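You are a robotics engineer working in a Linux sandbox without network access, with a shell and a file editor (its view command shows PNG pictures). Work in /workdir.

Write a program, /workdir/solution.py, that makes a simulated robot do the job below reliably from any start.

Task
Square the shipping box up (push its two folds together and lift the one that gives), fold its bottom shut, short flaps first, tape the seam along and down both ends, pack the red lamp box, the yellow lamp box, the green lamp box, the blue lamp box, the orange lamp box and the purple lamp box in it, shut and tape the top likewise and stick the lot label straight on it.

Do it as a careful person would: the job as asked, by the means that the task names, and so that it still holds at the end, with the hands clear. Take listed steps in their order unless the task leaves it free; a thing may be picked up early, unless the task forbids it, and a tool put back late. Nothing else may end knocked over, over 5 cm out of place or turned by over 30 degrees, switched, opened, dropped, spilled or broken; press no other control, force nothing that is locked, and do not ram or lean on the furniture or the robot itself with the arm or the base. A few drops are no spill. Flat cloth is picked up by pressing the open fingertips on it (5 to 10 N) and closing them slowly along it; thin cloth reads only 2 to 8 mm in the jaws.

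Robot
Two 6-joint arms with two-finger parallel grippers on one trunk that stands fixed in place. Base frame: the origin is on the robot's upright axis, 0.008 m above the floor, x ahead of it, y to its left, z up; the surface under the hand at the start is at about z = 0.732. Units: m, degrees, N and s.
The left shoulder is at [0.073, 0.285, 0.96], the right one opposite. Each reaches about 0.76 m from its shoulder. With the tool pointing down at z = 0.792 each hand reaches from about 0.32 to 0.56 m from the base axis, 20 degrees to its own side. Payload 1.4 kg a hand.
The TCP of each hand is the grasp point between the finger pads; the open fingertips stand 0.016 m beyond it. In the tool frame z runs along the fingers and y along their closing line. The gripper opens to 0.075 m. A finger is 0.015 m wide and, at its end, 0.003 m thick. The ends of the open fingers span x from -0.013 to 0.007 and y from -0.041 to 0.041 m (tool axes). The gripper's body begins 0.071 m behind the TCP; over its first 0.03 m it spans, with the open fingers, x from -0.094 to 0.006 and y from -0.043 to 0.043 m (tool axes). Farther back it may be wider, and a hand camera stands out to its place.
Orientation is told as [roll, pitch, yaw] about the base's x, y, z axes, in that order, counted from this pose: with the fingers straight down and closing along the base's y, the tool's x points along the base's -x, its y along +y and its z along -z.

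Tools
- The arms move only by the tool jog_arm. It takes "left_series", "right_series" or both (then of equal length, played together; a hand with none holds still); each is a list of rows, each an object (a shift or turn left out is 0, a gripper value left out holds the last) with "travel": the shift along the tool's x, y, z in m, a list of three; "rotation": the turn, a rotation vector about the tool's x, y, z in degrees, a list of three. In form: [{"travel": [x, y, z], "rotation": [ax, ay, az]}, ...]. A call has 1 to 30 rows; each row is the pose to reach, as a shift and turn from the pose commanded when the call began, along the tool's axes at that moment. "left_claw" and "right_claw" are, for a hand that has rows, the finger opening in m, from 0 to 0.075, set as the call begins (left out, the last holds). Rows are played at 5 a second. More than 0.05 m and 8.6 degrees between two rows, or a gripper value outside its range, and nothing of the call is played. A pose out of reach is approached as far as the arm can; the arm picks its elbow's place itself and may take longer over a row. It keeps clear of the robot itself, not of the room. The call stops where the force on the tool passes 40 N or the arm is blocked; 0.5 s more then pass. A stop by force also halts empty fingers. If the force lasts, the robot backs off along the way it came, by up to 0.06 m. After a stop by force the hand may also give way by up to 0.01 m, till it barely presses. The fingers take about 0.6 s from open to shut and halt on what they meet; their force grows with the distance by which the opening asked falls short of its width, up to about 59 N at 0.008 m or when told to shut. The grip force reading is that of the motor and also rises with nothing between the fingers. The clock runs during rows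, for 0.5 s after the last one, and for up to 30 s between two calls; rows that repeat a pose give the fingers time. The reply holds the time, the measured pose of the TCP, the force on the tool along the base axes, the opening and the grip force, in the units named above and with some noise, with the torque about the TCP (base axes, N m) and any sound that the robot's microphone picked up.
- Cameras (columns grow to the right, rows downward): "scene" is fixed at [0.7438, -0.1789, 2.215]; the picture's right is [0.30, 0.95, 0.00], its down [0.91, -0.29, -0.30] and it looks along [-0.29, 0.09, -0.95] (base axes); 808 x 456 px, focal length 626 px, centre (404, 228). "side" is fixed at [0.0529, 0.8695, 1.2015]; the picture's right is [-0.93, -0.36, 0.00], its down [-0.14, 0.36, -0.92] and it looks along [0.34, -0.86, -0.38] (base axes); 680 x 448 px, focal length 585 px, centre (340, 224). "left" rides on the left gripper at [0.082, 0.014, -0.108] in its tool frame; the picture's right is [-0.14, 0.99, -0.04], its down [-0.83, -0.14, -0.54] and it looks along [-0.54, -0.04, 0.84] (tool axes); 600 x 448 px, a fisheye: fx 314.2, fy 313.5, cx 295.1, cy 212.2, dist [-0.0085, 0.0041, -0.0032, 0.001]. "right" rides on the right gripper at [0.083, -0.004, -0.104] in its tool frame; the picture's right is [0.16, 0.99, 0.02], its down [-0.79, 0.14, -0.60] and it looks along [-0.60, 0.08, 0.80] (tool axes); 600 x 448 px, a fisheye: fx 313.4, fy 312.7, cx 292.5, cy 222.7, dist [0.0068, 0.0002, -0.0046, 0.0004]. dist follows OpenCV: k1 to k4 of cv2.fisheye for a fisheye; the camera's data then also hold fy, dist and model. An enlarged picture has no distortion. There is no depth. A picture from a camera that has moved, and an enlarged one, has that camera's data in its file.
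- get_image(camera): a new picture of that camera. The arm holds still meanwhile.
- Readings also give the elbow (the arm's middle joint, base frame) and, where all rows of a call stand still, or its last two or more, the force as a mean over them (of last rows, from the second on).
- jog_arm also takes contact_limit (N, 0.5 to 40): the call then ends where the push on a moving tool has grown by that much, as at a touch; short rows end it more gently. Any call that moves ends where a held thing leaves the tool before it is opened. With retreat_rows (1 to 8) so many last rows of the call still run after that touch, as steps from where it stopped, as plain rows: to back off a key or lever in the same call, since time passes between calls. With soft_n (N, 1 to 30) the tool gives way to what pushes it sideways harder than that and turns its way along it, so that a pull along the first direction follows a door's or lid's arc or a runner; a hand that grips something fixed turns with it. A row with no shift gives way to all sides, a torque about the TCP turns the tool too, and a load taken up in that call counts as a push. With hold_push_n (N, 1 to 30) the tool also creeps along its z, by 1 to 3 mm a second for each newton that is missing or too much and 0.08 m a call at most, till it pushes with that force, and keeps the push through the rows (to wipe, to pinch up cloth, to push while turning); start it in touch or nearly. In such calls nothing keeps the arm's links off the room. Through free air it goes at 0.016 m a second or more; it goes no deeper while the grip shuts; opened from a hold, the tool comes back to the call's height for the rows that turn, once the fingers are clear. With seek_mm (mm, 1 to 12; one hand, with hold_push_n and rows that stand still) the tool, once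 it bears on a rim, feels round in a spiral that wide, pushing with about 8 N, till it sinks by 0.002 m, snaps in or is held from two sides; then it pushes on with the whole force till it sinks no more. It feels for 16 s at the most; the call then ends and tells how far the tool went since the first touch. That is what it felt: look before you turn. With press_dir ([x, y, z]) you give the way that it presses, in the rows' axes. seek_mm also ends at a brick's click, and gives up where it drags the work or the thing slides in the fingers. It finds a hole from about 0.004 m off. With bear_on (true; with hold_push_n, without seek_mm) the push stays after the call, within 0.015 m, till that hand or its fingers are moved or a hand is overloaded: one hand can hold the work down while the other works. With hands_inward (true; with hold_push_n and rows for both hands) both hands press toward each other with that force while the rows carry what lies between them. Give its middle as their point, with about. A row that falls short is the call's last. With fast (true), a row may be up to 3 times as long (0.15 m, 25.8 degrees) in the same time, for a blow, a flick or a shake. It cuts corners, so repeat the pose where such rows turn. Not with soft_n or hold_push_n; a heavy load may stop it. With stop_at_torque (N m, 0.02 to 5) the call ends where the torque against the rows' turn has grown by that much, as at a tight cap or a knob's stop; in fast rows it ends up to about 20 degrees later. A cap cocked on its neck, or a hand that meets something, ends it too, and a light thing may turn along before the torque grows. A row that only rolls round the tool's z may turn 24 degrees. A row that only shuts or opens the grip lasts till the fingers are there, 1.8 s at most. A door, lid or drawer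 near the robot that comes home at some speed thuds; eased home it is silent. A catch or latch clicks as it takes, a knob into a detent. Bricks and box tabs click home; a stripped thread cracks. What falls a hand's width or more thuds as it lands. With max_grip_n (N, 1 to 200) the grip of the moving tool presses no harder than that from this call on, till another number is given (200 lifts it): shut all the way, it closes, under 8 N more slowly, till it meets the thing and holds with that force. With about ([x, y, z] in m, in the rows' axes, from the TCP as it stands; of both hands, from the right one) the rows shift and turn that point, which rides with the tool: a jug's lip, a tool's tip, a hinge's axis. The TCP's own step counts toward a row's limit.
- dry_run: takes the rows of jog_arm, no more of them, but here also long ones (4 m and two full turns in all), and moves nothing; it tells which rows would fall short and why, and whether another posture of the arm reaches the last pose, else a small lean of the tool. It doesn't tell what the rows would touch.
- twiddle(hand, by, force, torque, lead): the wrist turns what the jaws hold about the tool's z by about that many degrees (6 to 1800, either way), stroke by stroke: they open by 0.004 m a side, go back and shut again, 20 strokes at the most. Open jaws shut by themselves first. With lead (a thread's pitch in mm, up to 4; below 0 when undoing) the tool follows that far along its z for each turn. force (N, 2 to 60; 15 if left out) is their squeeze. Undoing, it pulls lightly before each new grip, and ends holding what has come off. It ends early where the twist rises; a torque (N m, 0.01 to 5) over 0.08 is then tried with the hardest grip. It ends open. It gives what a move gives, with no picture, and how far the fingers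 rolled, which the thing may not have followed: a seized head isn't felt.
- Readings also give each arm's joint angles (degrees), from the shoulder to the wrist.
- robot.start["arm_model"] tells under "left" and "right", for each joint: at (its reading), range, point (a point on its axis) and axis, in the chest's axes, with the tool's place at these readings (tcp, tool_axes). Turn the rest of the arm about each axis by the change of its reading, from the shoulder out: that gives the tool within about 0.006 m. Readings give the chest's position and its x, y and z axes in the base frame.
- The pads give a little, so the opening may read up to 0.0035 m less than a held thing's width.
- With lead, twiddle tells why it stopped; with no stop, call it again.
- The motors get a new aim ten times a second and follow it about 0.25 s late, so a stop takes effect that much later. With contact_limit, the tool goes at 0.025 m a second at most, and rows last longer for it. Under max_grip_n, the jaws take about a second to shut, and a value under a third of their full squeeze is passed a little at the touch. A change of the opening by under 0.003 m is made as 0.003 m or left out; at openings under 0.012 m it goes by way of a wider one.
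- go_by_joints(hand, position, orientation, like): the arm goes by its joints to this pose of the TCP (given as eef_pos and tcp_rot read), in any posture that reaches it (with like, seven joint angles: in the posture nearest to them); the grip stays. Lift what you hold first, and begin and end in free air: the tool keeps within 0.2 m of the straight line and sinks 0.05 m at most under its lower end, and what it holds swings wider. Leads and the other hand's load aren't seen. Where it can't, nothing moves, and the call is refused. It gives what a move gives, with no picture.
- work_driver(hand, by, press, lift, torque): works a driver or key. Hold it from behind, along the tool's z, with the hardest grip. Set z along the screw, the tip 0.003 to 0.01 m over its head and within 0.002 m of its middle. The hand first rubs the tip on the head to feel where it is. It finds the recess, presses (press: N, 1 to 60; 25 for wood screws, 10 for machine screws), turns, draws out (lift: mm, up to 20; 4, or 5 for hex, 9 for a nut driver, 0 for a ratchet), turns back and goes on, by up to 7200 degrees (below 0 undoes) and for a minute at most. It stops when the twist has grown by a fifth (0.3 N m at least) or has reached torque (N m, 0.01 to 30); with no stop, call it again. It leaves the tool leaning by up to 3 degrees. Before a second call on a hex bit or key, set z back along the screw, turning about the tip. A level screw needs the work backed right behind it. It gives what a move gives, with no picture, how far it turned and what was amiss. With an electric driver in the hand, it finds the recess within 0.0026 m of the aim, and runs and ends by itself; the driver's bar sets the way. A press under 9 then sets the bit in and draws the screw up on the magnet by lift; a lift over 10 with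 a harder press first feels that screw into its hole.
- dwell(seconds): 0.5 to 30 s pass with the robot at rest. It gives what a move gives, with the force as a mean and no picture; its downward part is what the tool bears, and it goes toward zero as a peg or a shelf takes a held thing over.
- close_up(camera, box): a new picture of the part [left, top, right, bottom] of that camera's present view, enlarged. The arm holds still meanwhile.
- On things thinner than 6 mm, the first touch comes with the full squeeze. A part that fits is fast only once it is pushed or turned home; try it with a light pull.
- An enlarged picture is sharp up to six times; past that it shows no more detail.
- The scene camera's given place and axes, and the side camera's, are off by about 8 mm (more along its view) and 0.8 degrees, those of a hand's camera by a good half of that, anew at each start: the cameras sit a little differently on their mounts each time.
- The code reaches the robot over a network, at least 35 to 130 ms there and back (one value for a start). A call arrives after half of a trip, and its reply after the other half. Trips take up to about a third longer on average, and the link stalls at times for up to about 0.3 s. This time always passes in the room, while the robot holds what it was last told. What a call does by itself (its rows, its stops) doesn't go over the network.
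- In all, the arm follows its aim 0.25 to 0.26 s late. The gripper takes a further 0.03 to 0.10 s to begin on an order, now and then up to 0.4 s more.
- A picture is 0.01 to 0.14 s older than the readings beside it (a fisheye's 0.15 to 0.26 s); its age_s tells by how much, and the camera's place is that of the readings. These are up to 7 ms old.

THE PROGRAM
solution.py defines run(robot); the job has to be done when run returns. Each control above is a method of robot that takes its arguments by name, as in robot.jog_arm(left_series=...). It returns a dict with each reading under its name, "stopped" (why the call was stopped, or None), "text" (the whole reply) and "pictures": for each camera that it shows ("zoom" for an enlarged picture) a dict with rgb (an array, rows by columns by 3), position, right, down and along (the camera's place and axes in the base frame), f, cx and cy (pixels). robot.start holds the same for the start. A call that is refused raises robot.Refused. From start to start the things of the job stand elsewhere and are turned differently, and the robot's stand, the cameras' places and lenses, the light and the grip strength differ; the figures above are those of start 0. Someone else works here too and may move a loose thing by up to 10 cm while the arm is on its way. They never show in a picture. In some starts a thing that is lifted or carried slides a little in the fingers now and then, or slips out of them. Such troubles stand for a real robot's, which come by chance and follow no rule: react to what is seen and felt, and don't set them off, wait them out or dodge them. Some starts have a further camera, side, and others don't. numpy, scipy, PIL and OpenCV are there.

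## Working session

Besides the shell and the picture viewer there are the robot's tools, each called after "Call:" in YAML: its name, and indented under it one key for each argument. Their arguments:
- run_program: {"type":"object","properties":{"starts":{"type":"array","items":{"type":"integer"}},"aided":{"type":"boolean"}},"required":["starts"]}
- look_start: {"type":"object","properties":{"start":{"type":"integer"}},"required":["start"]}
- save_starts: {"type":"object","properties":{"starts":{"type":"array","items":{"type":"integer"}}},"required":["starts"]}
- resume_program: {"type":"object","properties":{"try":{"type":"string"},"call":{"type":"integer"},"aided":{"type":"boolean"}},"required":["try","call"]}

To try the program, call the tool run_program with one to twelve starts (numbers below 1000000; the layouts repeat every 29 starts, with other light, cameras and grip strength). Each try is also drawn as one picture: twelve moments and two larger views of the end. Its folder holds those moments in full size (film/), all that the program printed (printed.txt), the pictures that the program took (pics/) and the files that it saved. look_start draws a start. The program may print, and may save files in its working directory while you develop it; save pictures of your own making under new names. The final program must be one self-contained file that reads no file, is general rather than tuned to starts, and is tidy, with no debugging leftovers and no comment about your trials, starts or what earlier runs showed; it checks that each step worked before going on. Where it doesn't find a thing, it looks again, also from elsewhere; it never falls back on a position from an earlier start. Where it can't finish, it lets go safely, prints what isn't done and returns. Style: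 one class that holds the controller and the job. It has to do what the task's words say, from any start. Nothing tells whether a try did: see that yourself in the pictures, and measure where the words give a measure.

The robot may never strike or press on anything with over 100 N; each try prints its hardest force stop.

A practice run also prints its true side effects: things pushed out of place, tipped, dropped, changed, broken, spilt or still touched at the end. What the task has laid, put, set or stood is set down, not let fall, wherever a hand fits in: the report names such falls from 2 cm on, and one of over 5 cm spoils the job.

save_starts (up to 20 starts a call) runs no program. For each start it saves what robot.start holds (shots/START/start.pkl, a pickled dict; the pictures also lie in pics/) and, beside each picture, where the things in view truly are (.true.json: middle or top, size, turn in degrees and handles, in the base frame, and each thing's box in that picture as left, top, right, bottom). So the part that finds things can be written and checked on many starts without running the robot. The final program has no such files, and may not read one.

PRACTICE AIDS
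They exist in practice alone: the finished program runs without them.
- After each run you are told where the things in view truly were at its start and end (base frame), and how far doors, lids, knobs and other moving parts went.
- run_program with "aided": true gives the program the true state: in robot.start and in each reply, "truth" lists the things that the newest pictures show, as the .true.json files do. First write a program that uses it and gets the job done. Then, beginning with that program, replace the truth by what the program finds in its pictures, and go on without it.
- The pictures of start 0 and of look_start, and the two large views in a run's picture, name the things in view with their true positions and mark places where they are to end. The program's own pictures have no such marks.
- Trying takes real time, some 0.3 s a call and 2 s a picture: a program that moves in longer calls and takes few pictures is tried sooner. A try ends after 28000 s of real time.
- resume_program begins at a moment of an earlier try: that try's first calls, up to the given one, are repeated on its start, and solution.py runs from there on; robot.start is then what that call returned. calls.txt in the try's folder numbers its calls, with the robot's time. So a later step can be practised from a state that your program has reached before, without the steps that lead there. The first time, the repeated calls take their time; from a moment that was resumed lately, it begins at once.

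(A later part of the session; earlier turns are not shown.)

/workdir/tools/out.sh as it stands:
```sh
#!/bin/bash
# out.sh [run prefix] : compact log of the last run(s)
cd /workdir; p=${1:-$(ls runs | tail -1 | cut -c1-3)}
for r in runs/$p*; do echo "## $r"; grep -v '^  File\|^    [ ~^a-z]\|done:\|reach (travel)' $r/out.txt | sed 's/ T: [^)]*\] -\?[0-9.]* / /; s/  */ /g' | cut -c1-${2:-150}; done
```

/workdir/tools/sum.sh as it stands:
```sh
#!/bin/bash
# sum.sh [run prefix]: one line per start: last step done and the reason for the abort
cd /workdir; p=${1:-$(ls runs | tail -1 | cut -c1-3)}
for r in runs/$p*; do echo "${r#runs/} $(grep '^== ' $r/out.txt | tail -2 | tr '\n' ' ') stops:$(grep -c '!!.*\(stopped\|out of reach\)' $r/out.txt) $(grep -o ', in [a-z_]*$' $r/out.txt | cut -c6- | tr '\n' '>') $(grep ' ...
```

Call:
run_program:
  starts: [0,2,7,9,11,13,14,15,16,17]
  aided: true

```text
start 0: the program ran to its end; ended at 1040 s after 516 calls; force stops 0; side effects: none; picture: runs/112_start0/film.png
truly, at the start (base frame, m): shipping box middle [0.376, 0.024, 0.733], turned -95.0 degrees; red lamp box middle [0.451, -0.425, 0.774], turned 109.0 degrees; shipping box inside top [0.327, 0.028, 0.81], turned -95.0 degrees; yellow lamp box middle [0.371, -0.567, 0.774], turned -118.0 degrees; green lamp box middle [0.291, -0.366, 0.774], turned -100.0 degrees; blue lamp box middle [0.374, -0.293, 0.774], turned -75.0 degrees; orange lamp box middle [0.566, -0.272, 0.774], turned 73.0 degrees; purple lamp box middle [0.455, -0.336, 0.774], turned -155.0 degrees; lot label middle [0.386, 0.468, 0.806], turned -91.0 degrees; shipping box front bottom flap middle [0.283, 0.032, 0.733], turned to 0.0 degrees (shut 90.0, open 0.0); shipping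 box left bottom flap middle [0.289, 0.066, 0.74], turned to 0.0 degrees (shut 90.0, open 0.0); shipping box back bottom flap middle [0.271, -0.118, 0.742], turned to 0.0 degrees (shut 90.0, open 0.0); shipping box left wall middle [0.379, 0.059, 0.74], turned to 2.0 degrees (shut 90.0, open 0.0); shipping box back wall middle [0.364, -0.125, 0.742], turned to 178.0 degrees (shut 90.0, open 0.0); shipping box right bottom flap middle [0.272, -0.153, 0.736], turned to -0.0 degrees (shut 90.0, open 0.0); shipping box right wall middle [0.361, -0.16, 0.736], turned to 2.0 degrees (shut 90.0, open 0.0)
truly, at the end (base frame, m): shipping box middle [0.523, -0.051, 0.789], turned -68.0 degrees; red lamp box middle [0.469, -0.004, 0.781], turned 21.0 degrees; shipping box inside top [0.452, -0.079, 0.739], turned -68.0 degrees; yellow lamp box middle [0.521, -0.129, 0.781], turned 21.0 degrees; green lamp box middle [0.495, -0.064, 0.777], turned -68.0 degrees; blue lamp box middle [0.412, -0.026, 0.781], turned 111.0 degrees; orange lamp box middle [0.462, -0.15, 0.781], turned -69.0 degrees; purple lamp box middle [0.434, -0.087, 0.778], turned -68.0 degrees; lot label middle [0.489, -0.067, 0.846], turned -158.0 degrees; shipping box back top flap middle [0.418, -0.097, 0.844], turned to 90.2 degrees (shut 90.0, open 0.0); shipping box back wall middle [0.382, -0.111, 0.789], turned to 91.4 degrees (shut 90.0, open 0.0); shipping box right top flap middle [0.48, -0.15, 0.841], turned to 89.9 degrees (shut 90.0, open 0.0); shipping box left top flap middle [0.426, -0.012, 0.841], turned to 89.9 degrees (shut 90.0, open 0.0); shipping box right wall middle [0.495, -0.185, 0.789], turned to 88.6 degrees (shut 90.0, open 0.0); shipping box front top flap middle [0.488,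 -0.065, 0.844], turned to 90.2 degrees (shut 90.0, open 0.0); shipping box back bottom flap middle [0.418, -0.097, 0.733], turned to 90.0 degrees (shut 90.0, open 0.0)
truly, parts that move: shipping box front bottom flap turns from 90 (shut) to 0 (open) degrees: 0 at the start, -5.4 to 90.3 on the way, 90 at the end; shipping box left bottom flap turns from 90 (shut) to 0 (open) degrees: 0 at the start, 0 to 110.9 on the way, 89.7 at the end; shipping box back bottom flap turns from 90 (shut) to 0 (open) degrees: 0 at the start, -5.7 to 90.3 on the way, 90 at the end; shipping box left wall turns from 90 (shut) to 0 (open) degrees: 2 at the start, 2 to 135 on the way, 88.6 at the end; shipping box back wall turns from 90 (shut) to 0 (open) degrees: 178 at the start, 45 to 178 on the way, 91.4 at the end; shipping box right bottom flap turns from 90 (shut) to 0 (open) degrees: -0 at the start, -0.1 to 110.6 on the way, 89.7 at the end; shipping box right wall turns from 90 (shut) to 0 (open) degrees: 2 at the start, 2 to 91.6 on the way, 88.6 at the end; shipping box back top flap turns from 90 (shut) to 0 (open) degrees: 0 at the start, -8.2 to 90.3 on the way, 90.2 at the end

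start 2: the program ran to its end; ended at 959 s after 516 calls; force stops 0; side effects: small carton front top is still touched; sc gun is still touched; small carton back top is still touched; picture: runs/112_start2/film.png
truly, at the start (base frame, m): shipping box middle [0.429, 0.145, 0.745], turned -77.0 degrees; red lamp box middle [0.451, -0.41, 0.785], turned 179.0 degrees; shipping box inside top [0.38, 0.134, 0.822], turned -77.0 degrees; yellow lamp box middle [0.359, -0.21, 0.785], turned 90.0 degrees; green lamp box middle [0.455, -0.294, 0.785], turned -42.0 degrees; blue lamp box middle [0.486, -0.196, 0.785], turned 94.0 degrees; orange lamp box middle [0.569, -0.193, 0.785], turned -45.0 degrees; purple lamp box middle [0.582, -0.324, 0.785], turned -174.0 degrees; lot label middle [0.554, 0.525, 0.818], turned -90.0 degrees; shipping box front bottom flap middle [0.337, 0.125, 0.745], turned to 0.0 degrees (shut 90.0, open 0.0); shipping box left bottom flap middle [0.333, 0.16, 0.752], turned to 0.0 degrees (shut 90.0, open 0.0); shipping box back bottom flap middle [0.371, -0.022, 0.754], turned to 0.0 degrees (shut 90.0, open 0.0); shipping box right bottom flap middle [0.382, -0.055, 0.748], turned to -0.0 degrees (shut 90.0, open 0.0); shipping box left wall middle [0.421, 0.18, 0.752], turned to 2.0 degrees (shut 90.0, open 0.0); shipping box back wall middle [0.462, -0.001, 0.754], turned to 178.0 degrees (shut 90.0, open 0.0); shipping box right wall middle [0.47, -0.035, 0.748], turned to 2.0 degrees (shut 90.0, open 0.0)
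truly, at the end (base frame, m): shipping box middle [0.505, 0.114, 0.801], turned -65.0 degrees; red lamp box middle [0.448, 0.161, 0.793], turned 113.0 degrees; shipping box inside top [0.435, 0.082, 0.751], turned -65.0 degrees; yellow lamp box middle [0.508, 0.035, 0.793], turned -158.0 degrees; green lamp box middle [0.479, 0.095, 0.789], turned 24.0 degrees; blue lamp box middle [0.392, 0.133, 0.793], turned 24.0 degrees; orange lamp box middle [0.452, 0.014, 0.793], turned 114.0 degrees; purple lamp box middle [0.422, 0.071, 0.789], turned -155.0 degrees; lot label middle [0.554, 0.525, 0.818], turned -90.0 degrees; shipping box front top flap middle [0.47, 0.098, 0.856], turned to 90.3 degrees (shut 90.0, open 0.0); shipping box back top flap middle [0.402, 0.063, 0.857], turned to 88.6 degrees (shut 90.0, open 0.0); shipping box right top flap middle [0.466, 0.013, 0.853], turned to 90.0 degrees (shut 90.0, open 0.0); blue tape gun middle [0.493, -0.049, 1.009], turned -83.0 degrees; shipping box left top flap middle [0.406, 0.148, 0.853], turned to 90.0 degrees (shut 90.0, open 0.0); shipping box back wall middle [0.367, 0.047, 0.801], turned to 91.6 degrees (shut 90.0, open 0.0); shipping box right wall middle [0.483, -0.021, 0.801], turned to 88.4 degrees (shut 90.0, open 0.0)
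truly, parts that move: shipping box front bottom flap turns from 90 (shut) to 0 (open) degrees: 0 at the start, -5.9 to 90.3 on the way, 90 at the end; shipping box left bottom flap turns from 90 (shut) to 0 (open) degrees: 0 at the start, 0 to 108.4 on the way, 89.7 at the end; shipping box back bottom flap turns from 90 (shut) to 0 (open) degrees: 0 at the start, -6 to 90.3 on the way, 90.1 at the end; shipping box right bottom flap turns from 90 (shut) to 0 (open) degrees: -0 at the start, -0 to 109.3 on the way, 89.8 at the end; shipping box left wall turns from 90 (shut) to 0 (open) degrees: 2 at the start, 2 to 135 on the way, 88.4 at the end; shipping box back wall turns from 90 (shut) to 0 (open) degrees: 178 at the start, 45 to 178 on the way, 91.6 at the end; shipping box right wall turns from 90 (shut) to 0 (open) degrees: 2 at the start, 2 to 91.6 on the way, 88.4 at the end; shipping box left top flap turns from 90 (shut) to 0 (open) degrees: 0 at the start, 0 to 99.2 on the way, 90 at the end

start 7: the program ran to its end; ended at 714 s after 369 calls; force stops 0; side effects: none; picture: runs/112_start7/film.png
truly, at the start (base frame, m): red lamp box middle [0.494, -0.196, 0.789], turned -7.0 degrees; shipping box inside top [0.446, 0.123, 0.825], turned -89.0 degrees; yellow lamp box middle [0.41, -0.208, 0.789], turned -167.0 degrees; green lamp box middle [0.49, -0.315, 0.789], turned 150.0 degrees; blue lamp box middle [0.579, -0.222, 0.789], turned -10.0 degrees; orange lamp box middle [0.455, -0.453, 0.789], turned 172.0 degrees; purple lamp box middle [0.586, -0.322, 0.789], turned -108.0 degrees; lot label middle [0.403, 0.465, 0.821], turned -85.0 degrees; shipping box back bottom flap middle [0.403, -0.027, 0.757], turned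 to 0.0 degrees (shut 90.0, open 0.0); shipping box front bottom flap middle [0.402, 0.123, 0.748], turned to 0.0 degrees (shut 90.0, open 0.0); shipping box left bottom flap middle [0.405, 0.158, 0.755], turned to 0.0 degrees (shut 90.0, open 0.0); shipping box right bottom flap middle [0.408, -0.062, 0.751], turned to -0.0 degrees (shut 90.0, open 0.0); shipping box back wall middle [0.497, -0.026, 0.757], turned to 178.0 degrees (shut 90.0, open 0.0); shipping box left wall middle [0.495, 0.159, 0.755], turned to 2.0 degrees (shut 90.0, open 0.0); shipping box back top flap middle [0.591, -0.025, 0.757], turned to 0.0 degrees (shut 90.0, open 0.0); shipping box front top flap middle [0.59, 0.125, 0.748], turned to 0.0 degrees (shut 90.0, open 0.0)
truly, at the end (base frame, m): shipping box middle [0.504, 0.07, 0.804], turned -62.0 degrees; red lamp box middle [0.444, 0.114, 0.797], turned -62.0 degrees; shipping box inside top [0.436, 0.035, 0.754], turned -62.0 degrees; yellow lamp box middle [0.506, -0.01, 0.797], turned -62.0 degrees; green lamp box middle [0.475, 0.051, 0.793], turned -152.0 degrees; blue lamp box middle [0.388, 0.084, 0.797], turned 27.0 degrees; orange lamp box middle [0.452, -0.036, 0.797], turned 27.0 degrees; purple lamp box middle [0.586, -0.322, 0.789], turned -108.0 degrees; lot label middle [0.403, 0.465, 0.821], turned -85.0 degrees; packing tape roll middle [0.623, -0.527, 0.769], turned 10.0 degrees; shipping box right top flap middle [0.489, -0.067, 0.894], turned to -0.0 degrees (shut 90.0, open 0.0); shipping box right wall middle [0.489, -0.067, 0.804], turned to 87.4 degrees (shut 90.0, open 0.0); sealed stock case middle [0.917, -0.38, 0.885], turned -165.0 degrees; shipping box right bottom flap middle [0.47, -0.034, 0.752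], turned to 89.9 degrees (shut 90.0, open 0.0); shipping box back top flap middle [0.37, -0.007, 0.898], turned to -0.5 degrees (shut 90.0, open 0.0); shipping box left top flap middle [0.385, 0.131, 0.894], turned to 0.0 degrees (shut 90.0, open 0.0)
truly, parts that move: shipping box back bottom flap turns from 90 (shut) to 0 (open) degrees: 0 at the start, -6.2 to 90.3 on the way, 90.2 at the end; shipping box front bottom flap turns from 90 (shut) to 0 (open) degrees: 0 at the start, -6 to 90.3 on the way, 90.2 at the end; shipping box left bottom flap turns from 90 (shut) to 0 (open) degrees: 0 at the start, 0 to 107.2 on the way, 89.9 at the end; shipping box right bottom flap turns from 90 (shut) to 0 (open) degrees: -0 at the start, -0 to 106.9 on the way, 89.9 at the end; shipping box back wall turns from 90 (shut) to 0 (open) degrees: 178 at the start, 45 to 178 on the way, 92.6 at the end; shipping box left wall turns from 90 (shut) to 0 (open) degrees: 2 at the start, 2 to 135 on the way, 87.4 at the end; shipping box back top flap turns from 90 (shut) to 0 (open) degrees: 0 at the start, -1.8 to 1.2 on the way, -0.5 at the end; shipping box front top flap turns from 90 (shut) to 0 (open) degrees: 0 at the start, -1.1 to 1.1 on the way, -0.3 at the end

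start 9: the program ran to its end; ended at 957 s after 479 calls; force stops 0; side effects: sc gun is still touched; picture: runs/112_start9/film.png
truly, at the start (base frame, m): shipping box middle [0.418, 0.145, 0.733], turned -81.0 degrees; red lamp box middle [0.509, -0.266, 0.775], turned 134.0 degrees; shipping box inside top [0.369, 0.137, 0.81], turned -81.0 degrees; yellow lamp box middle [0.475, -0.203, 0.775], turned -90.0 degrees; green lamp box middle [0.56, -0.38, 0.775], turned -119.0 degrees; blue lamp box middle [0.39, -0.312, 0.775], turned 142.0 degrees; orange lamp box middle [0.37, -0.236, 0.775], turned 73.0 degrees; purple lamp box middle [0.366, -0.42, 0.775], turned 151.0 degrees; lot label middle [0.544, 0.537, 0.806], turned -80.0 degrees; shipping box back bottom flap middle [0.348, -0.018, 0.742], turned to 0.0 degrees (shut 90.0, open 0.0); shipping box front bottom flap middle [0.325, 0.13, 0.733], turned to 0.0 degrees (shut 90.0, open 0.0); shipping box left bottom flap middle [0.323, 0.166, 0.74], turned to 0.0 degrees (shut 90.0, open 0.0); shipping box back wall middle [0.441, -0.003, 0.742], turned to 178.0 degrees (shut 90.0, open 0.0); shipping box left wall middle [0.412, 0.18, 0.74], turned to 2.0 degrees (shut 90.0, open 0.0); shipping box back top flap middle [0.534, 0.011, 0.742], turned to 0.0 degrees (shut 90.0, open 0.0); shipping box front top flap middle [0.51, 0.16, 0.733], turned to 0.0 degrees (shut 90.0, open 0.0)
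truly, at the end (base frame, m): shipping box middle [0.505, 0.106, 0.789], turned -69.0 degrees; red lamp box middle [0.451, 0.155, 0.782], turned 109.0 degrees; shipping box inside top [0.433, 0.079, 0.739], turned -69.0 degrees; yellow lamp box middle [0.508, 0.026, 0.782], turned 22.0 degrees; green lamp box middle [0.48, 0.089, 0.779], turned 116.0 degrees; blue lamp box middle [0.391, 0.133, 0.782], turned 108.0 degrees; orange lamp box middle [0.447, 0.001, 0.782], turned -159.0 degrees; purple lamp box middle [0.419, 0.066, 0.779], turned -158.0 degrees; lot label middle [0.544, 0.537, 0.806], turned -80.0 degrees; blue tape gun middle [0.408, 0.146, 0.996], turned -72.0 degrees; shipping box right wall middle [0.473, -0.028, 0.789], turned to 88.3 degrees (shut 90.0, open 0.0); shipping box right bottom flap middle [0.459, 0.007, 0.737], turned to 89.7 degrees (shut 90.0, open 0.0); shipping box right top flap middle [0.459, 0.007, 0.841], turned to 90.0 degrees (shut 90.0, open 0.0); shipping box left top flap middle [0.409, 0.146, 0.841], turned to 90.0 degrees (shut 90.0, open 0.0); shipping box back wall middle [0.363, 0.048, 0.789], turned to 91.7 degrees (shut 90.0, open 0.0); shipping box back bottom flap middle [0.398, 0.061, 0.733], turned to 90.0 degrees (shut 90.0, open 0.0)
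truly, parts that move: shipping box back bottom flap turns from 90 (shut) to 0 (open) degrees: 0 at the start, -6.8 to 90.3 on the way, 90 at the end; shipping box front bottom flap turns from 90 (shut) to 0 (open) degrees: 0 at the start, -5.8 to 90.3 on the way, 90 at the end; shipping box left bottom flap turns from 90 (shut) to 0 (open) degrees: 0 at the start, 0 to 113.4 on the way, 89.7 at the end; shipping box back wall turns from 90 (shut) to 0 (open) degrees: 178 at the start, 45 to 178 on the way, 91.7 at the end; shipping box left wall turns from 90 (shut) to 0 (open) degrees: 2 at the start, 2 to 135 on the way, 88.3 at the end; shipping box back top flap turns from 90 (shut) to 0 (open) degrees: 0 at the start, -2.5 to 90.4 on the way, 90.3 at the end; shipping box front top flap turns from 90 (shut) to 0 (open) degrees: 0 at the start, -0.4 to 90.3 on the way, 90.3 at the end; shipping box left top flap turns from 90 (shut) to 0 (open) degrees: 0 at the start, 0 to 97.1 on the way, 90 at the end

start 11: the program ran to its end; ended at 1096 s after 552 calls; force stops 0; side effects: none; picture: runs/112_start11/film.png
truly, at the start (base frame, m): shipping box middle [0.525, 0.162, 0.736], turned -76.0 degrees; red lamp box middle [0.637, -0.26, 0.777], turned -153.0 degrees; shipping box inside top [0.477, 0.15, 0.813], turned -76.0 degrees; yellow lamp box middle [0.473, -0.367, 0.777], turned -10.0 degrees; green lamp box middle [0.449, -0.21, 0.777], turned 64.0 degrees; blue lamp box middle [0.513, -0.487, 0.777], turned -11.0 degrees; orange lamp box middle [0.625, -0.17, 0.777], turned -23.0 degrees; purple lamp box middle [0.511, -0.153, 0.777], turned 23.0 degrees; lot label middle [0.405, 0.54, 0.809], turned -106.0 degrees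; shipping box front bottom flap middle [0.434, 0.14, 0.736], turned to 0.0 degrees (shut 90.0, open 0.0); shipping box left bottom flap middle [0.429, 0.175, 0.742], turned to 0.0 degrees (shut 90.0, open 0.0); shipping box back bottom flap middle [0.469, -0.006, 0.745], turned to 0.0 degrees (shut 90.0, open 0.0); shipping box right bottom flap middle [0.481, -0.039, 0.738], turned to -0.0 degrees (shut 90.0, open 0.0); shipping box left wall middle [0.517, 0.196, 0.742], turned to 2.0 degrees (shut 90.0, open 0.0); shipping box back wall middle [0.56, 0.017, 0.745], turned to 178.0 degrees (shut 90.0, open 0.0); shipping box left top flap middle [0.604, 0.218, 0.742], turned to 0.0 degrees (shut 90.0, open 0.0)
truly, at the end (base frame, m): shipping box middle [0.538, 0.02, 0.791], turned -65.0 degrees; red lamp box middle [0.482, 0.064, 0.784], turned -158.0 degrees; shipping box inside top [0.469, -0.013, 0.742], turned -65.0 degrees; yellow lamp box middle [0.539, -0.053, 0.784], turned 113.0 degrees; green lamp box middle [0.512, 0.004, 0.78], turned 113.0 degrees; blue lamp box middle [0.423, 0.041, 0.784], turned -157.0 degrees; orange lamp box middle [0.481, -0.079, 0.784], turned -67.0 degrees; purple lamp box middle [0.451, -0.016, 0.78], turned -155.0 degrees; lot label middle [0.505, 0.004, 0.849], turned -155.0 degrees; label feeder middle [0.441, 0.529, 0.772], turned -106.0 degrees; shipping box back top flap middle [0.435, -0.032, 0.847], turned to 90.2 degrees (shut 90.0, open 0.0); shipping box right top flap middle [0.5, -0.081, 0.843], turned to 89.9 degrees (shut 90.0, open 0.0); shipping box back wall middle [0.4, -0.048, 0.792], turned to 91.4 degrees (shut 90.0, open 0.0); shipping box right wall middle [0.516, -0.116, 0.792], turned to 88.6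 degrees (shut 90.0, open 0.0)
truly, parts that move: shipping box front bottom flap turns from 90 (shut) to 0 (open) degrees: 0 at the start, -3.9 to 90.3 on the way, 90 at the end; shipping box left bottom flap turns from 90 (shut) to 0 (open) degrees: 0 at the start, 0 to 108.9 on the way, 89.7 at the end; shipping box back bottom flap turns from 90 (shut) to 0 (open) degrees: 0 at the start, -5.3 to 90.3 on the way, 90 at the end; shipping box right bottom flap turns from 90 (shut) to 0 (open) degrees: -0 at the start, -0 to 106.9 on the way, 89.7 at the end; shipping box left wall turns from 90 (shut) to 0 (open) degrees: 2 at the start, 2 to 135 on the way, 88.6 at the end; shipping box back wall turns from 90 (shut) to 0 (open) degrees: 178 at the start, 45 to 178 on the way, 91.4 at the end; shipping box left top flap turns from 90 (shut) to 0 (open) degrees: 0 at the start, 0 to 96.5 on the way, 89.9 at the end; shipping box front top flap turns from 90 (shut) to 0 (open) degrees: 0 at the start, -0.4 to 90.3 on the way, 90.2 at the end

start 13: the program ran to its end; ended at 376 s after 182 calls; force stops 0; side effects: none; picture: runs/112_start13/film.png
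truly, at the start (base frame, m): shipping box middle [0.492, 0.159, 0.733], turned -84.0 degrees; red lamp box middle [0.411, -0.474, 0.772], turned -100.0 degrees; shipping box inside top [0.443, 0.154, 0.81], turned -84.0 degrees; yellow lamp box middle [0.412, -0.155, 0.772], turned -158.0 degrees; green lamp box middle [0.445, -0.269, 0.772], turned -144.0 degrees; blue lamp box middle [0.621, -0.353, 0.772], turned -103.0 degrees; orange lamp box middle [0.554, -0.19, 0.772], turned 78.0 degrees; purple lamp box middle [0.459, -0.352, 0.772], turned -163.0 degrees; lot label middle [0.495, 0.534, 0.806], turned -66.0 degrees; shipping box back bottom flap middle [0.414, 0.0, 0.742], turned to 0.0 degrees (shut 90.0, open 0.0); shipping box front bottom flap middle [0.399, 0.149, 0.733], turned to 0.0 degrees (shut 90.0, open 0.0); shipping box right bottom flap middle [0.422, -0.034, 0.736], turned to -0.0 degrees (shut 90.0, open 0.0); shipping box left bottom flap middle [0.399, 0.185, 0.74], turned to 0.0 degrees (shut 90.0, open 0.0); shipping box back wall middle [0.508, 0.01, 0.742], turned to 178.0 degrees (shut 90.0, open 0.0); shipping box right wall middle [0.511, -0.025, 0.736], turned to 2.0 degrees (shut 90.0, open 0.0); shipping box left wall middle [0.488, 0.194, 0.74], turned to 2.0 degrees (shut 90.0, open 0.0)
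truly, at the end (base frame, m): shipping box middle [0.463, 0.191, 0.733], turned -67.0 degrees; red lamp box middle [0.411, -0.474, 0.772], turned -100.0 degrees; shipping box inside top [0.417, 0.172, 0.81], turned -67.0 degrees; yellow lamp box middle [0.412, -0.155, 0.772], turned -158.0 degrees; green lamp box middle [0.445, -0.269, 0.772], turned -144.0 degrees; blue lamp box middle [0.621, -0.353, 0.772], turned -103.0 degrees; orange lamp box middle [0.554, -0.19, 0.772], turned 78.0 degrees; purple lamp box middle [0.459, -0.352, 0.772], turned -163.0 degrees; lot label middle [0.495, 0.534, 0.806], turned -66.0 degrees; blue tape gun middle [0.339, 0.491, 0.76], turned -26.0 degrees; shipping box left bottom flap middle [0.365, 0.192, 0.758], turned to 0.2 degrees (shut 90.0, open 0.0)
truly, parts that move: shipping box back bottom flap turns from 90 (shut) to 0 (open) degrees: 0 at the start, 0 to 0.1 on the way, 0.1 at the end; shipping box front bottom flap turns from 90 (shut) to 0 (open) degrees: 0 at the start, 0 to 0.7 on the way, 0.7 at the end; shipping box right bottom flap turns from 90 (shut) to 0 (open) degrees: -0 at the start, -0 to -0 on the way, -0 at the end; shipping box left bottom flap turns from 90 (shut) to 0 (open) degrees: 0 at the start, 0 to 0.2 on the way, 0.2 at the end; shipping box back wall turns from 90 (shut) to 0 (open) degrees: 178 at the start, 131.6 to 178 on the way, 163.7 at the end; shipping box right wall turns from 90 (shut) to 0 (open) degrees: 2 at the start, 2 to 2 on the way, 2 at the end; shipping box left wall turns from 90 (shut) to 0 (open) degrees: 2 at the start, 2 to 48.4 on the way, 16.3 at the end; shipping box left top flap turns from 90 (shut) to 0 (open) degrees: 0 at the start, 0 to 0.3 on the way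, 0.3 at the end

start 14: the program ran to its end; ended at 1080 s after 535 calls; force stops 0; side effects: none; picture: runs/112_start14/film.png
truly, at the start (base frame, m): shipping box middle [0.521, -0.067, 0.739], turned -90.0 degrees; red lamp box middle [0.452, -0.467, 0.78], turned 172.0 degrees; shipping box inside top [0.472, -0.066, 0.816], turned -90.0 degrees; yellow lamp box middle [0.341, -0.311, 0.78], turned 48.0 degrees; green lamp box middle [0.332, -0.506, 0.78], turned -105.0 degrees; blue lamp box middle [0.542, -0.489, 0.78], turned 118.0 degrees; orange lamp box middle [0.336, -0.582, 0.78], turned 62.0 degrees; purple lamp box middle [0.587, -0.393, 0.78], turned 124.0 degrees; lot label middle [0.502, 0.366, 0.812], turned -84.0 degrees; shipping box back bottom flap middle [0.427, -0.216, 0.748], turned to 0.0 degrees (shut 90.0, open 0.0); shipping box right bottom flap middle [0.431, -0.251, 0.742], turned to -0.0 degrees (shut 90.0, open 0.0); label feeder middle [0.54, 0.369, 0.775], turned -84.0 degrees; blue tape gun middle [0.497, 0.184, 0.766], turned -6.0 degrees; shipping box right wall middle [0.521, -0.252, 0.742], turned to 2.0 degrees (shut 90.0, open 0.0); shipping box back wall middle [0.521, -0.216, 0.748], turned to 178.0 degrees (shut 90.0, open 0.0); shipping box front bottom flap middle [0.427, -0.066, 0.739], turned to 0.0 degrees (shut 90.0, open 0.0)
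truly, at the end (base frame, m): shipping box middle [0.536, -0.03, 0.795], turned -66.0 degrees; red lamp box middle [0.48, 0.016, 0.788], turned -157.0 degrees; shipping box inside top [0.466, -0.061, 0.745], turned -66.0 degrees; yellow lamp box middle [0.539, -0.107, 0.788], turned -158.0 degrees; green lamp box middle [0.509, -0.041, 0.784], turned -65.0 degrees; blue lamp box middle [0.422, -0.007, 0.788], turned 112.0 degrees; orange lamp box middle [0.481, -0.13, 0.788], turned -157.0 degrees; purple lamp box middle [0.449, -0.065, 0.784], turned 25.0 degrees; lot label middle [0.501, -0.045, 0.852], turned -156.0 degrees
truly, parts that move: shipping box back bottom flap turns from 90 (shut) to 0 (open) degrees: 0 at the start, -6.5 to 90.3 on the way, 90 at the end; shipping box right bottom flap turns from 90 (shut) to 0 (open) degrees: -0 at the start, -0 to 106.1 on the way, 89.7 at the end; shipping box right wall turns from 90 (shut) to 0 (open) degrees: 2 at the start, 2 to 135 on the way, 88.9 at the end; shipping box back wall turns from 90 (shut) to 0 (open) degrees: 178 at the start, 45 to 178 on the way, 91.1 at the end; shipping box front bottom flap turns from 90 (shut) to 0 (open) degrees: 0 at the start, -6 to 90.3 on the way, 90 at the end; shipping box left bottom flap turns from 90 (shut) to 0 (open) degrees: 0 at the start, 0 to 108.3 on the way, 89.7 at the end; shipping box left wall turns from 90 (shut) to 0 (open) degrees: 2 at the start, 2 to 135 on the way, 88.9 at the end; shipping box left top flap turns from 90 (shut) to 0 (open) degrees: 0 at the start, 0 to 97.3 on the way, 89.7 at the end

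start 15: the program ran to its end; ended at 1074 s after 521 calls; force stops 0; side effects: none; picture: runs/112_start15/film.png
truly, at the start (base frame, m): shipping box middle [0.545, -0.013, 0.743], turned -109.0 degrees; red lamp box middle [0.448, -0.561, 0.784], turned 107.0 degrees; shipping box inside top [0.498, 0.002, 0.819], turned -109.0 degrees; yellow lamp box middle [0.503, -0.453, 0.784], turned 8.0 degrees; green lamp box middle [0.374, -0.39, 0.784], turned -173.0 degrees; blue lamp box middle [0.366, -0.522, 0.784], turned -105.0 degrees; orange lamp box middle [0.546, -0.329, 0.784], turned -45.0 degrees; purple lamp box middle [0.454, -0.312, 0.784], turned -55.0 degrees; lot label middle [0.59, 0.384, 0.816], turned -104.0 degrees; shipping box back bottom flap middle [0.408, -0.126, 0.752], turned to 0.0 degrees (shut 90.0, open 0.0); shipping box right bottom flap middle [0.401, -0.16, 0.745], turned to -0.0 degrees (shut 90.0, open 0.0); shipping box front bottom flap middle [0.456, 0.016, 0.743], turned to 0.0 degrees (shut 90.0, open 0.0); shipping box left bottom flap middle [0.471, 0.049, 0.749], turned to 0.0 degrees (shut 90.0, open 0.0); shipping box back wall middle [0.497, -0.156, 0.752], turned to 178.0 degrees (shut 90.0, open 0.0); shipping box left wall middle [0.556, 0.02, 0.749], turned to 2.0 degrees (shut 90.0, open 0.0); shipping box back top flap middle [0.586, -0.185, 0.752], turned to 0.0 degrees (shut 90.0, open 0.0)
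truly, at the end (base frame, m): shipping box middle [0.552, 0.0, 0.798], turned -70.0 degrees; red lamp box middle [0.504, 0.053, 0.791], turned 19.0 degrees; shipping box inside top [0.48, -0.027, 0.749], turned -70.0 degrees; yellow lamp box middle [0.552, -0.073, 0.791], turned -159.0 degrees; green lamp box middle [0.527, -0.01, 0.787], turned -159.0 degrees; blue lamp box middle [0.446, 0.03, 0.791], turned 108.0 degrees; orange lamp box middle [0.49, -0.094, 0.791], turned -70.0 degrees; purple lamp box middle [0.466, -0.03, 0.787], turned 20.0 degrees; lot label middle [0.514, -0.016, 0.856], turned -160.0 degrees
truly, parts that move: shipping box back bottom flap turns from 90 (shut) to 0 (open) degrees: 0 at the start, -5.9 to 90.3 on the way, 90 at the end; shipping box right bottom flap turns from 90 (shut) to 0 (open) degrees: -0 at the start, -0 to 107 on the way, 89.7 at the end; shipping box front bottom flap turns from 90 (shut) to 0 (open) degrees: 0 at the start, -5.4 to 90.3 on the way, 90 at the end; shipping box left bottom flap turns from 90 (shut) to 0 (open) degrees: 0 at the start, 0 to 105.3 on the way, 89.7 at the end; shipping box back wall turns from 90 (shut) to 0 (open) degrees: 178 at the start, 45 to 178 on the way, 91 at the end; shipping box left wall turns from 90 (shut) to 0 (open) degrees: 2 at the start, 2 to 135 on the way, 89 at the end; shipping box back top flap turns from 90 (shut) to 0 (open) degrees: 0 at the start, -8.7 to 90.3 on the way, 90.2 at the end; shipping box left top flap turns from 90 (shut) to 0 (open) degrees: 0 at the start, 0 to 96.8 on the way, 89.9 at the end

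start 16: the program ran to its end; ended at 374 s after 175 calls; force stops 0; side effects: none; picture: runs/112_start16/film.png
truly, at the start (base frame, m): shipping box middle [0.458, 0.165, 0.748], turned -70.0 degrees; red lamp box middle [0.509, -0.27, 0.789], turned 140.0 degrees; shipping box inside top [0.412, 0.148, 0.825], turned -70.0 degrees; yellow lamp box middle [0.393, -0.291, 0.789], turned 3.0 degrees; green lamp box middle [0.585, -0.236, 0.789], turned -48.0 degrees; blue lamp box middle [0.571, -0.153, 0.789], turned 124.0 degrees; orange lamp box middle [0.437, -0.18, 0.789], turned 125.0 degrees; purple lamp box middle [0.373, -0.131, 0.789], turned -71.0 degrees; lot label middle [0.361, 0.6, 0.821], turned -93.0 degrees; shipping box left bottom flap middle [0.362, 0.167, 0.754], turned to 0.0 degrees (shut 90.0, open 0.0); shipping box front bottom flap middle [0.37, 0.133, 0.748], turned to 0.0 degrees (shut 90.0, open 0.0); shipping box left wall middle [0.446, 0.198, 0.754], turned to 2.0 degrees (shut 90.0, open 0.0); shipping box back bottom flap middle [0.421, -0.008, 0.757], turned to 0.0 degrees (shut 90.0, open 0.0); shipping box right bottom flap middle [0.437, -0.04, 0.751], turned to -0.0 degrees (shut 90.0, open 0.0); shipping box back wall middle [0.509, 0.024, 0.757], turned to 178.0 degrees (shut 90.0, open 0.0); shipping box left top flap middle [0.531, 0.229, 0.754], turned to 0.0 degrees (shut 90.0, open 0.0)
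truly, at the end (base frame, m): shipping box middle [0.449, 0.219, 0.748], turned -69.0 degrees; red lamp box middle [0.509, -0.27, 0.789], turned 140.0 degrees; shipping box inside top [0.403, 0.201, 0.825], turned -69.0 degrees; yellow lamp box middle [0.393, -0.291, 0.789], turned 3.0 degrees; green lamp box middle [0.585, -0.236, 0.789], turned -48.0 degrees; blue lamp box middle [0.571, -0.153, 0.789], turned 124.0 degrees; orange lamp box middle [0.437, -0.18, 0.789], turned 125.0 degrees; purple lamp box middle [0.373, -0.131, 0.789], turned -71.0 degrees; lot label middle [0.361, 0.6, 0.821], turned -93.0 degrees; shipping box left bottom flap middle [0.351, 0.224, 0.776], turned to 0.1 degrees (shut 90.0, open 0.0); shipping box left wall middle [0.435, 0.256, 0.776], turned to 18.8 degrees (shut 90.0, open 0.0); shipping box front bottom flap middle [0.362, 0.186, 0.749], turned to 1.1 degrees (shut 90.0, open 0.0)
truly, parts that move: shipping box left bottom flap turns from 90 (shut) to 0 (open) degrees: 0 at the start, 0 to 0.2 on the way, 0.1 at the end; shipping box front bottom flap turns from 90 (shut) to 0 (open) degrees: 0 at the start, 0 to 1.1 on the way, 1.1 at the end; shipping box left wall turns from 90 (shut) to 0 (open) degrees: 2 at the start, 2 to 50.7 on the way, 18.8 at the end; shipping box back bottom flap turns from 90 (shut) to 0 (open) degrees: 0 at the start, 0 to 0.1 on the way, 0.1 at the end; shipping box right bottom flap turns from 90 (shut) to 0 (open) degrees: -0 at the start, -0 to -0 on the way, -0 at the end; shipping box back wall turns from 90 (shut) to 0 (open) degrees: 178 at the start, 129.3 to 178 on the way, 161.2 at the end; shipping box left top flap turns from 90 (shut) to 0 (open) degrees: 0 at the start, 0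 to 0.2 on the way, 0.2 at the end; shipping box front top flap turns from 90 (shut) to 0 (open) degrees: 0 at the start, 0 to 0.9 on the way, 0.9 at the end

start 17: the program ran to its end; ended at 837 s after 414 calls; force stops 0; side effects: small carton front top is still touched; small carton back top is still touched; picture: runs/112_start17/film.png
truly, at the start (base frame, m): red lamp box middle [0.6, -0.232, 0.787], turned -146.0 degrees; shipping box inside top [0.456, 0.149, 0.824], turned -86.0 degrees; yellow lamp box middle [0.384, -0.202, 0.787], turned 75.0 degrees; green lamp box middle [0.462, -0.434, 0.787], turned 131.0 degrees; blue lamp box middle [0.529, -0.375, 0.787], turned -83.0 degrees; orange lamp box middle [0.399, -0.304, 0.787], turned -175.0 degrees; purple lamp box middle [0.49, -0.188, 0.787], turned -64.0 degrees; lot label middle [0.462, 0.494, 0.82], turned -90.0 degrees; shipping box front bottom flap middle [0.412, 0.146, 0.747], turned to 0.0 degrees (shut 90.0, open 0.0); shipping box back bottom flap middle [0.422, -0.004, 0.756], turned to 0.0 degrees (shut 90.0, open 0.0); shipping box left bottom flap middle [0.413, 0.181, 0.754], turned to 0.0 degrees (shut 90.0, open 0.0); shipping box back wall middle [0.515, 0.002, 0.756], turned to 178.0 degrees (shut 90.0, open 0.0); shipping box left wall middle [0.503, 0.187, 0.754], turned to 2.0 degrees (shut 90.0, open 0.0); shipping box left top flap middle [0.593, 0.193, 0.754], turned to 0.0 degrees (shut 90.0, open 0.0); shipping box front top flap middle [0.599, 0.158, 0.747], turned to 0.0 degrees (shut 90.0, open 0.0); shipping box back top flap middle [0.609, 0.009, 0.756], turned to 0.0 degrees (shut 90.0, open 0.0)
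truly, at the end (base frame, m): shipping box middle [0.504, 0.115, 0.803], turned -63.0 degrees; red lamp box middle [0.452, 0.157, 0.794], turned -65.0 degrees; shipping box inside top [0.435, 0.08, 0.753], turned -63.0 degrees; yellow lamp box middle [0.513, 0.04, 0.794], turned -152.0 degrees; green lamp box middle [0.482, 0.099, 0.79], turned -153.0 degrees; blue lamp box middle [0.393, 0.13, 0.794], turned 115.0 degrees; orange lamp box middle [0.453, 0.013, 0.794], turned 25.0 degrees; purple lamp box middle [0.421, 0.074, 0.79], turned 27.0 degrees; lot label middle [0.462, 0.494, 0.82], turned -90.0 degrees; shipping box front top flap middle [0.47, 0.098, 0.858], turned to 90.3 degrees (shut 90.0, open 0.0); shipping box back top flap middle [0.402, 0.06, 0.859], turned to 88.4 degrees (shut 90.0, open 0.0); shipping box right top flap middle [0.469, 0.013, 0.854], turned to 90.0 degrees (shut 90.0, open 0.0); shipping box left top flap middle [0.403, 0.145, 0.854], turned to 90.0 degrees (shut 90.0, open 0.0); blue tape gun middle [0.541, 0.63, 0.774], turned -22.0 degrees; shipping box back wall middle [0.368, 0.042, 0.803], turned to 91.2 degrees (shut 90.0, open 0.0); shipping box right wall middle [0.487, -0.021, 0.803], turned to 88.8 degrees (shut 90.0, open 0.0)
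truly, parts that move: shipping box front bottom flap turns from 90 (shut) to 0 (open) degrees: 0 at the start, -4.9 to 90.3 on the way, 90 at the end; shipping box back bottom flap turns from 90 (shut) to 0 (open) degrees: 0 at the start, -6.2 to 90.3 on the way, 90.1 at the end; shipping box left bottom flap turns from 90 (shut) to 0 (open) degrees: 0 at the start, 0 to 107.9 on the way, 89.8 at the end; shipping box back wall turns from 90 (shut) to 0 (open) degrees: 178 at the start, 45 to 178 on the way, 91.2 at the end; shipping box left wall turns from 90 (shut) to 0 (open) degrees: 2 at the start, 2 to 135 on the way, 88.8 at the end; shipping box left top flap turns from 90 (shut) to 0 (open) degrees: 0 at the start, 0 to 96.4 on the way, 90 at the end; shipping box front top flap turns from 90 (shut) to 0 (open) degrees: 0 at the start, -2.2 to 90.3 on the way, 90.3 at the end; shipping box back top flap turns from 90 (shut) to 0 (open) degrees: 0 at the start, -3.2 to 90.3 on the way, 88.4 at the end
```

```bash
cd /workdir
bash tools/sum.sh 112; for n in 2 9 17; do bash tools/out.sh 112_start$n 190 | sed -n '/s15/,$p' | head -24; done; bash tools/out.sh 112_start7 190 | sed -n '/s12/,$p'
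```

```text
112_start0 == [516] t=1039.3 s18 == [516] t=1039.3 end  stops:2  
112_start11 == [552] t=1095.4 s18 == [552] t=1095.4 end  stops:2  
112_start13 == [90] t=164.4 s2 == [182] t=376.2 end  stops:0 run>main>insist> RuntimeError: the carton doesn't open
112_start14 == [535] t=1079.9 s18 == [535] t=1079.9 end  stops:0  
112_start15 == [521] t=1073.2 s18 == [521] t=1073.2 end  stops:0  
112_start16 == [91] t=174.2 s2 == [175] t=373.7 end  stops:0 run>main>insist> RuntimeError: the carton doesn't open
112_start17 == [402] t=818.3 s15 == [414] t=837.4 end  stops:1 move>move>play>recover>play>check_loads> InterruptedError: a thing has slipped out of the left hand
112_start2 == [430] t=838.4 s15 == [516] t=959.4 end  stops:0 run>main>tape>insist> RuntimeError: the tape doesn't stick on the right end
112_start7 == [353] t=696.2 s12 == [369] t=713.6 end  stops:0 run>main>pack>take>approach> RuntimeError: the purple lamp box doesn't stay in its place
112_start9 == [387] t=812.8 s15 == [479] t=957.1 end  stops:1 run>main>tape>insist> RuntimeError: the tape doesn't stick on the left end
== [430] t=838.4 s15
 box [ 0.434 0.08 -64.789 91.318 90.08 89.859 90. 89.727] 0.99
 taping ease 0.709824016531492 -0.788010753606722
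 seat [ 0.0001 -0.0001 0. 0.0782 0.1018 0.0456] 0.66
 box [ 0.433 0.08 -64.363 91.016 90.14 89.904 90. 89.776] 0.96
 seat [ 0.0003 0.0002 0. -0.0135 -1.2327 -0.1073] 0.92
 roll [-3.9 0.4 -0.1] 0.41
 press [-13. 3. -3.] [ 4. -3. -7.] 16
 -46 -50 -58 -50 -39 -25 -15 -7 box [ 0.434 0.079 -64.742 91.424 90.081 89.938 90. 89.673] 0.99
 AGAIN: the tape doesn't stick on the right end
 seat [ 0.0007 0.0001 0.0001 0.0333 -1.0935 -1.2423] 0.91
 roll [-2.2 0.9 -0.1] 0.41
 press [-13. 3. -0.] [ 4. -3. -7.] 16
 -45 -50 -56 -46 -35 -27 -16 -7 box [ 0.434 0.08 -65.128 91.929 90.046 89.98 90. 89.685] 1.02
 AGAIN: the tape doesn't stick on the right end
 seat [ 0.0009 0.0002 0.0001 0.0006 -1.1263 -1.3287] 0.97
 roll [-2.1 0.8 -0.1] 0.44
 press [-13. 3. -0.] [ 3. -3. -7.] 16
 -44 -48 -55 -48 -35 -25 -16 -5 box [ 0.434 0.08 -65.034 91.701 90.056 89.918 90. 89.623] 1.01
 AGAIN: the tape doesn't stick on the right end
ABORT Traceback (most recent call last):
RuntimeError: the tape doesn't stick on the right end


== [387] t=812.8 s15
 box [ 0.441 0.061 -66.46 91.682 89.78 90. 90. 89.55 ] 0.99
 taping ease 0.6427399767372629 -0.788010753606722
 box [ 0.441 0.061 -66.411 91.751 89.746 90. 90. 89.469] 0.98
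 seat [ 0.0002 -0. -0. -0.0352 -0.5461 0.5225] 0.9
 roll [ 0.2 2. -0.2] 0.39
 press [-17. 4. 1.] [ 8. -4. -6.] 16
 -45 -49 -51 -45 -34R -26 -15R -5 17R 11RRRRR box [ 0.442 0.061 -66.388 91.68 89.318 90. 90. 89.922] 1.0
 seat [-0. 0. -0.0001 -0.0225 0.2524 -0.0495] 0.77
 roll [ 7.6 0.3 -0.5] 0.4
 press [ 4. 32. 35.] [ 1. -3. 1.] 25
[433] !! heard: snap
 16S 14 22 12 12 11 10 9 AGAIN: the tape doesn't stick on the left end
 seat [-0.0003 -0. -0.0001 -0.0291 0.7311 -0.0202] 0.76
 roll [ 7.3 0.7 -0.4] 0.41
[450] !! heard: snap
 press [ 43. -33. 40.] [-9. -6. -2.] 29
 25 31 36 12 11 11 10 10 AGAIN: the tape doesn't stick on the left end
 seat [-0.0003 -0.0001 -0.0002 -0.0291 0.7475 0.0729] 0.75
 roll [ 7.8 0.5 -0.2] 0.44
[468] !! heard: snap
 press [ 44. -25. 46.] [-16. -47. -56.] 32
 35 37 44 19 12 12 12 11 AGAIN: the tape doesn't stick on the left end
ABORT Traceback (most recent call last):
== [402] t=818.3 s15
 box [ 0.436 0.078 -62.95 91.544 90. 89.92 89.61 89.919] 0.99
 taping ease 0.6279552704134588 -0.788010753606722
 box [ 0.436 0.078 -63.054 91.573 90. 89.892 89.328 89.92 ] 1.0
[412] !! stopped in row 4 (left hand): the held thing left the tool; the commanded pose is now the measured one
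ABORT tion.py", line 2042, in move
InterruptedError: a thing has slipped out of the left hand


== [414] t=837.4 end
== [353] t=696.2 s12
ABORT Traceback (most recent call last):
RuntimeError: the purple lamp box doesn't stay in its place


== [369] t=713.6 end
```

```bash
cd /workdir && cat /tmp/c10.py; for n in 0 11 14 15; do echo "-- $n"; bash tools/out.sh 112_start$n 150 | grep -E "taping ease|press|roll|[0-9]R|!!|AGAIN" | sed 's/box \[.*//' | grep -v snap; done
```

```text
from off import *
once=0
for run in sys.argv[1:]:
  for d in sorted(glob.glob(f'/workdir/runs/{run}*')):
    L=pickle.load(open(d+'/log.pkl','rb')); S=L['states']
    for v in unpack(L['views']):
        t=v.truth.get('blue tape gun')
        if not t: continue
        b=Dev(SimpleNamespace(start={}),pickle.loads(zlib.decompress(S[v.n]))); l=b.arms['left'].load
        if not (l and 'box' in b.places): continue
        if not once: once=1; print(t)
        p=b.pose('left'); R=p.R@l.hold.R.T; o=p.p-R@l.hold.p
        print(d[-10:],v.n,v.camera,((t['centre']-o)@R*1000).round(),'yaw',t['yaw'],round(heading(R[:,0])),round(heading(R[:,2])+90),'tilt',t.get('tilt'),'pitch',round(np.degrees(np.arcsin(R[2,0]))),'roll',round(np.degrees(np.arcsin(R[2,2]))),'box',b.places['box'][2:].round(1))
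-- 0
 taping ease 0.6409590381943149 -0.8910065241883678
 roll [ 0.7 -6.5 0.3] 0.69
 press [-14. 2. 2.] [ 7. -1. -5.] 1
 -43 -43 -47 -45 -35R -26 -17 -7R 15R 10RRRRRR 
 roll [ 3.6 -7.2 -0.8] 0.62
 press [1. 2. 5.] [-1. -5. -0.] 11
[224] !! stopped in row 5 (right hand): the held thing left the tool; the commanded pose is now the measured one
 taping ease 0.8674801654974647 -0.788010753606722
 roll [ 1.5 5.1 -0.3] 0.61
 press [-16. 4. -0.] [ 7. -2. -7.] 15
 -49SR -36 -27R -16 -5R 19R 12RRRRRR 
 roll [ 9. 4.1 -0.9] 0.58
 press [-3. 3. -1.] [-2. -6. -2.] 27
[451] !! stopped in row 5 (right hand): the held thing left the tool; the commanded pose is now the measured one
-- 11
 taping ease 0.5194880547897904 -0.9271838545667874
 roll [ 0.2 -4.6 -0.2] 0.8
 press [-17. 1. 0.] [ 8. -1. -5.] 1
 -46 -46 -47 -47 -35R -26 -15R -7[197] reach -3.5 left [ 49. 45. 23. 66. 144. 49.]
 11R 6RRRRRR 
 roll [ 6.1 -1.8 -0.6] 0.41
 press [0. 4. 3.] [-3. -5. -2.] 12
[226] !! stopped in row 5 (right hand): the held thing left the tool; the commanded pose is now the measured one
 taping ease 0.6090992719654192 -0.8480480961564261
 roll [-1.3 3.6 -0.2] 0.78
 press [-16. 3. -1.] [ 3. -5. -7.] 16
 -44 -47 -52 -45 -35R -25 -15R -5 12R 7RRRRR 
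 roll [ 8.6 6.2 -0.1] 0.5
 press [-1. 2. 3.] [-1. -3. -2.] 26
[487] !! stopped in row 6 (right hand): the held thing left the tool; the commanded pose is now the measured one
-- 14
 taping ease 1 -0.9563047559630355
 roll [-2.6 -1.9 0.4] 0.72
 press [-13. 4. 1.] [ 6. -3. -7.] 1
 -43 -45 -47 -45 -37R -27 -17R -7 10R 6RRRRRR 
 roll [-0.4 1.5 -1.5] 0.97
 press [3. 3. 7.] [-0. -5. -3.] 13
 taping ease 0.45105654842506954 -0.8910065241883678
 roll [-2.1 -1.5 0.1] 0.55
 press [-15. 4. 1.] [ 4. -5. -9.] 17
 -44 -46 -52 -46 -33R -23 -12R -4 10R 6RRRRR 
 roll [ 1.7 1.9 -1.4] 0.95
 press [2. 2. 5.] [-1. -5. -3.] 28
-- 15
 taping ease -0.26485980069123577 -0.9781476007338056
 roll [-0.4 -1.5 -0.4] 0.73
 press [-10. 1. -1.] [ 4. -4. -10.] 1
 -45 -50 -54 -49 -37R -29 -19R -9 12R 9RRRRRR 
 roll [ 1.6 -1. -1.9] 0.98
 press [3. 2. 8.] [-2. -4. -2.] 11
 taping ease 0.9404783921082046 -0.8480480961564261
 roll [ 0.4 0.9 -1. ] 0.75
 press [-14. 1. -2.] [ 6. -6. -10.] 14
 -48SR -38 -30R -14R -6 16R 12RRRRRR 
 roll [ 7.7 1.6 -2.6] 0.96
 press [-2. 2. 1.] [-2. -5. -3.] 26
```

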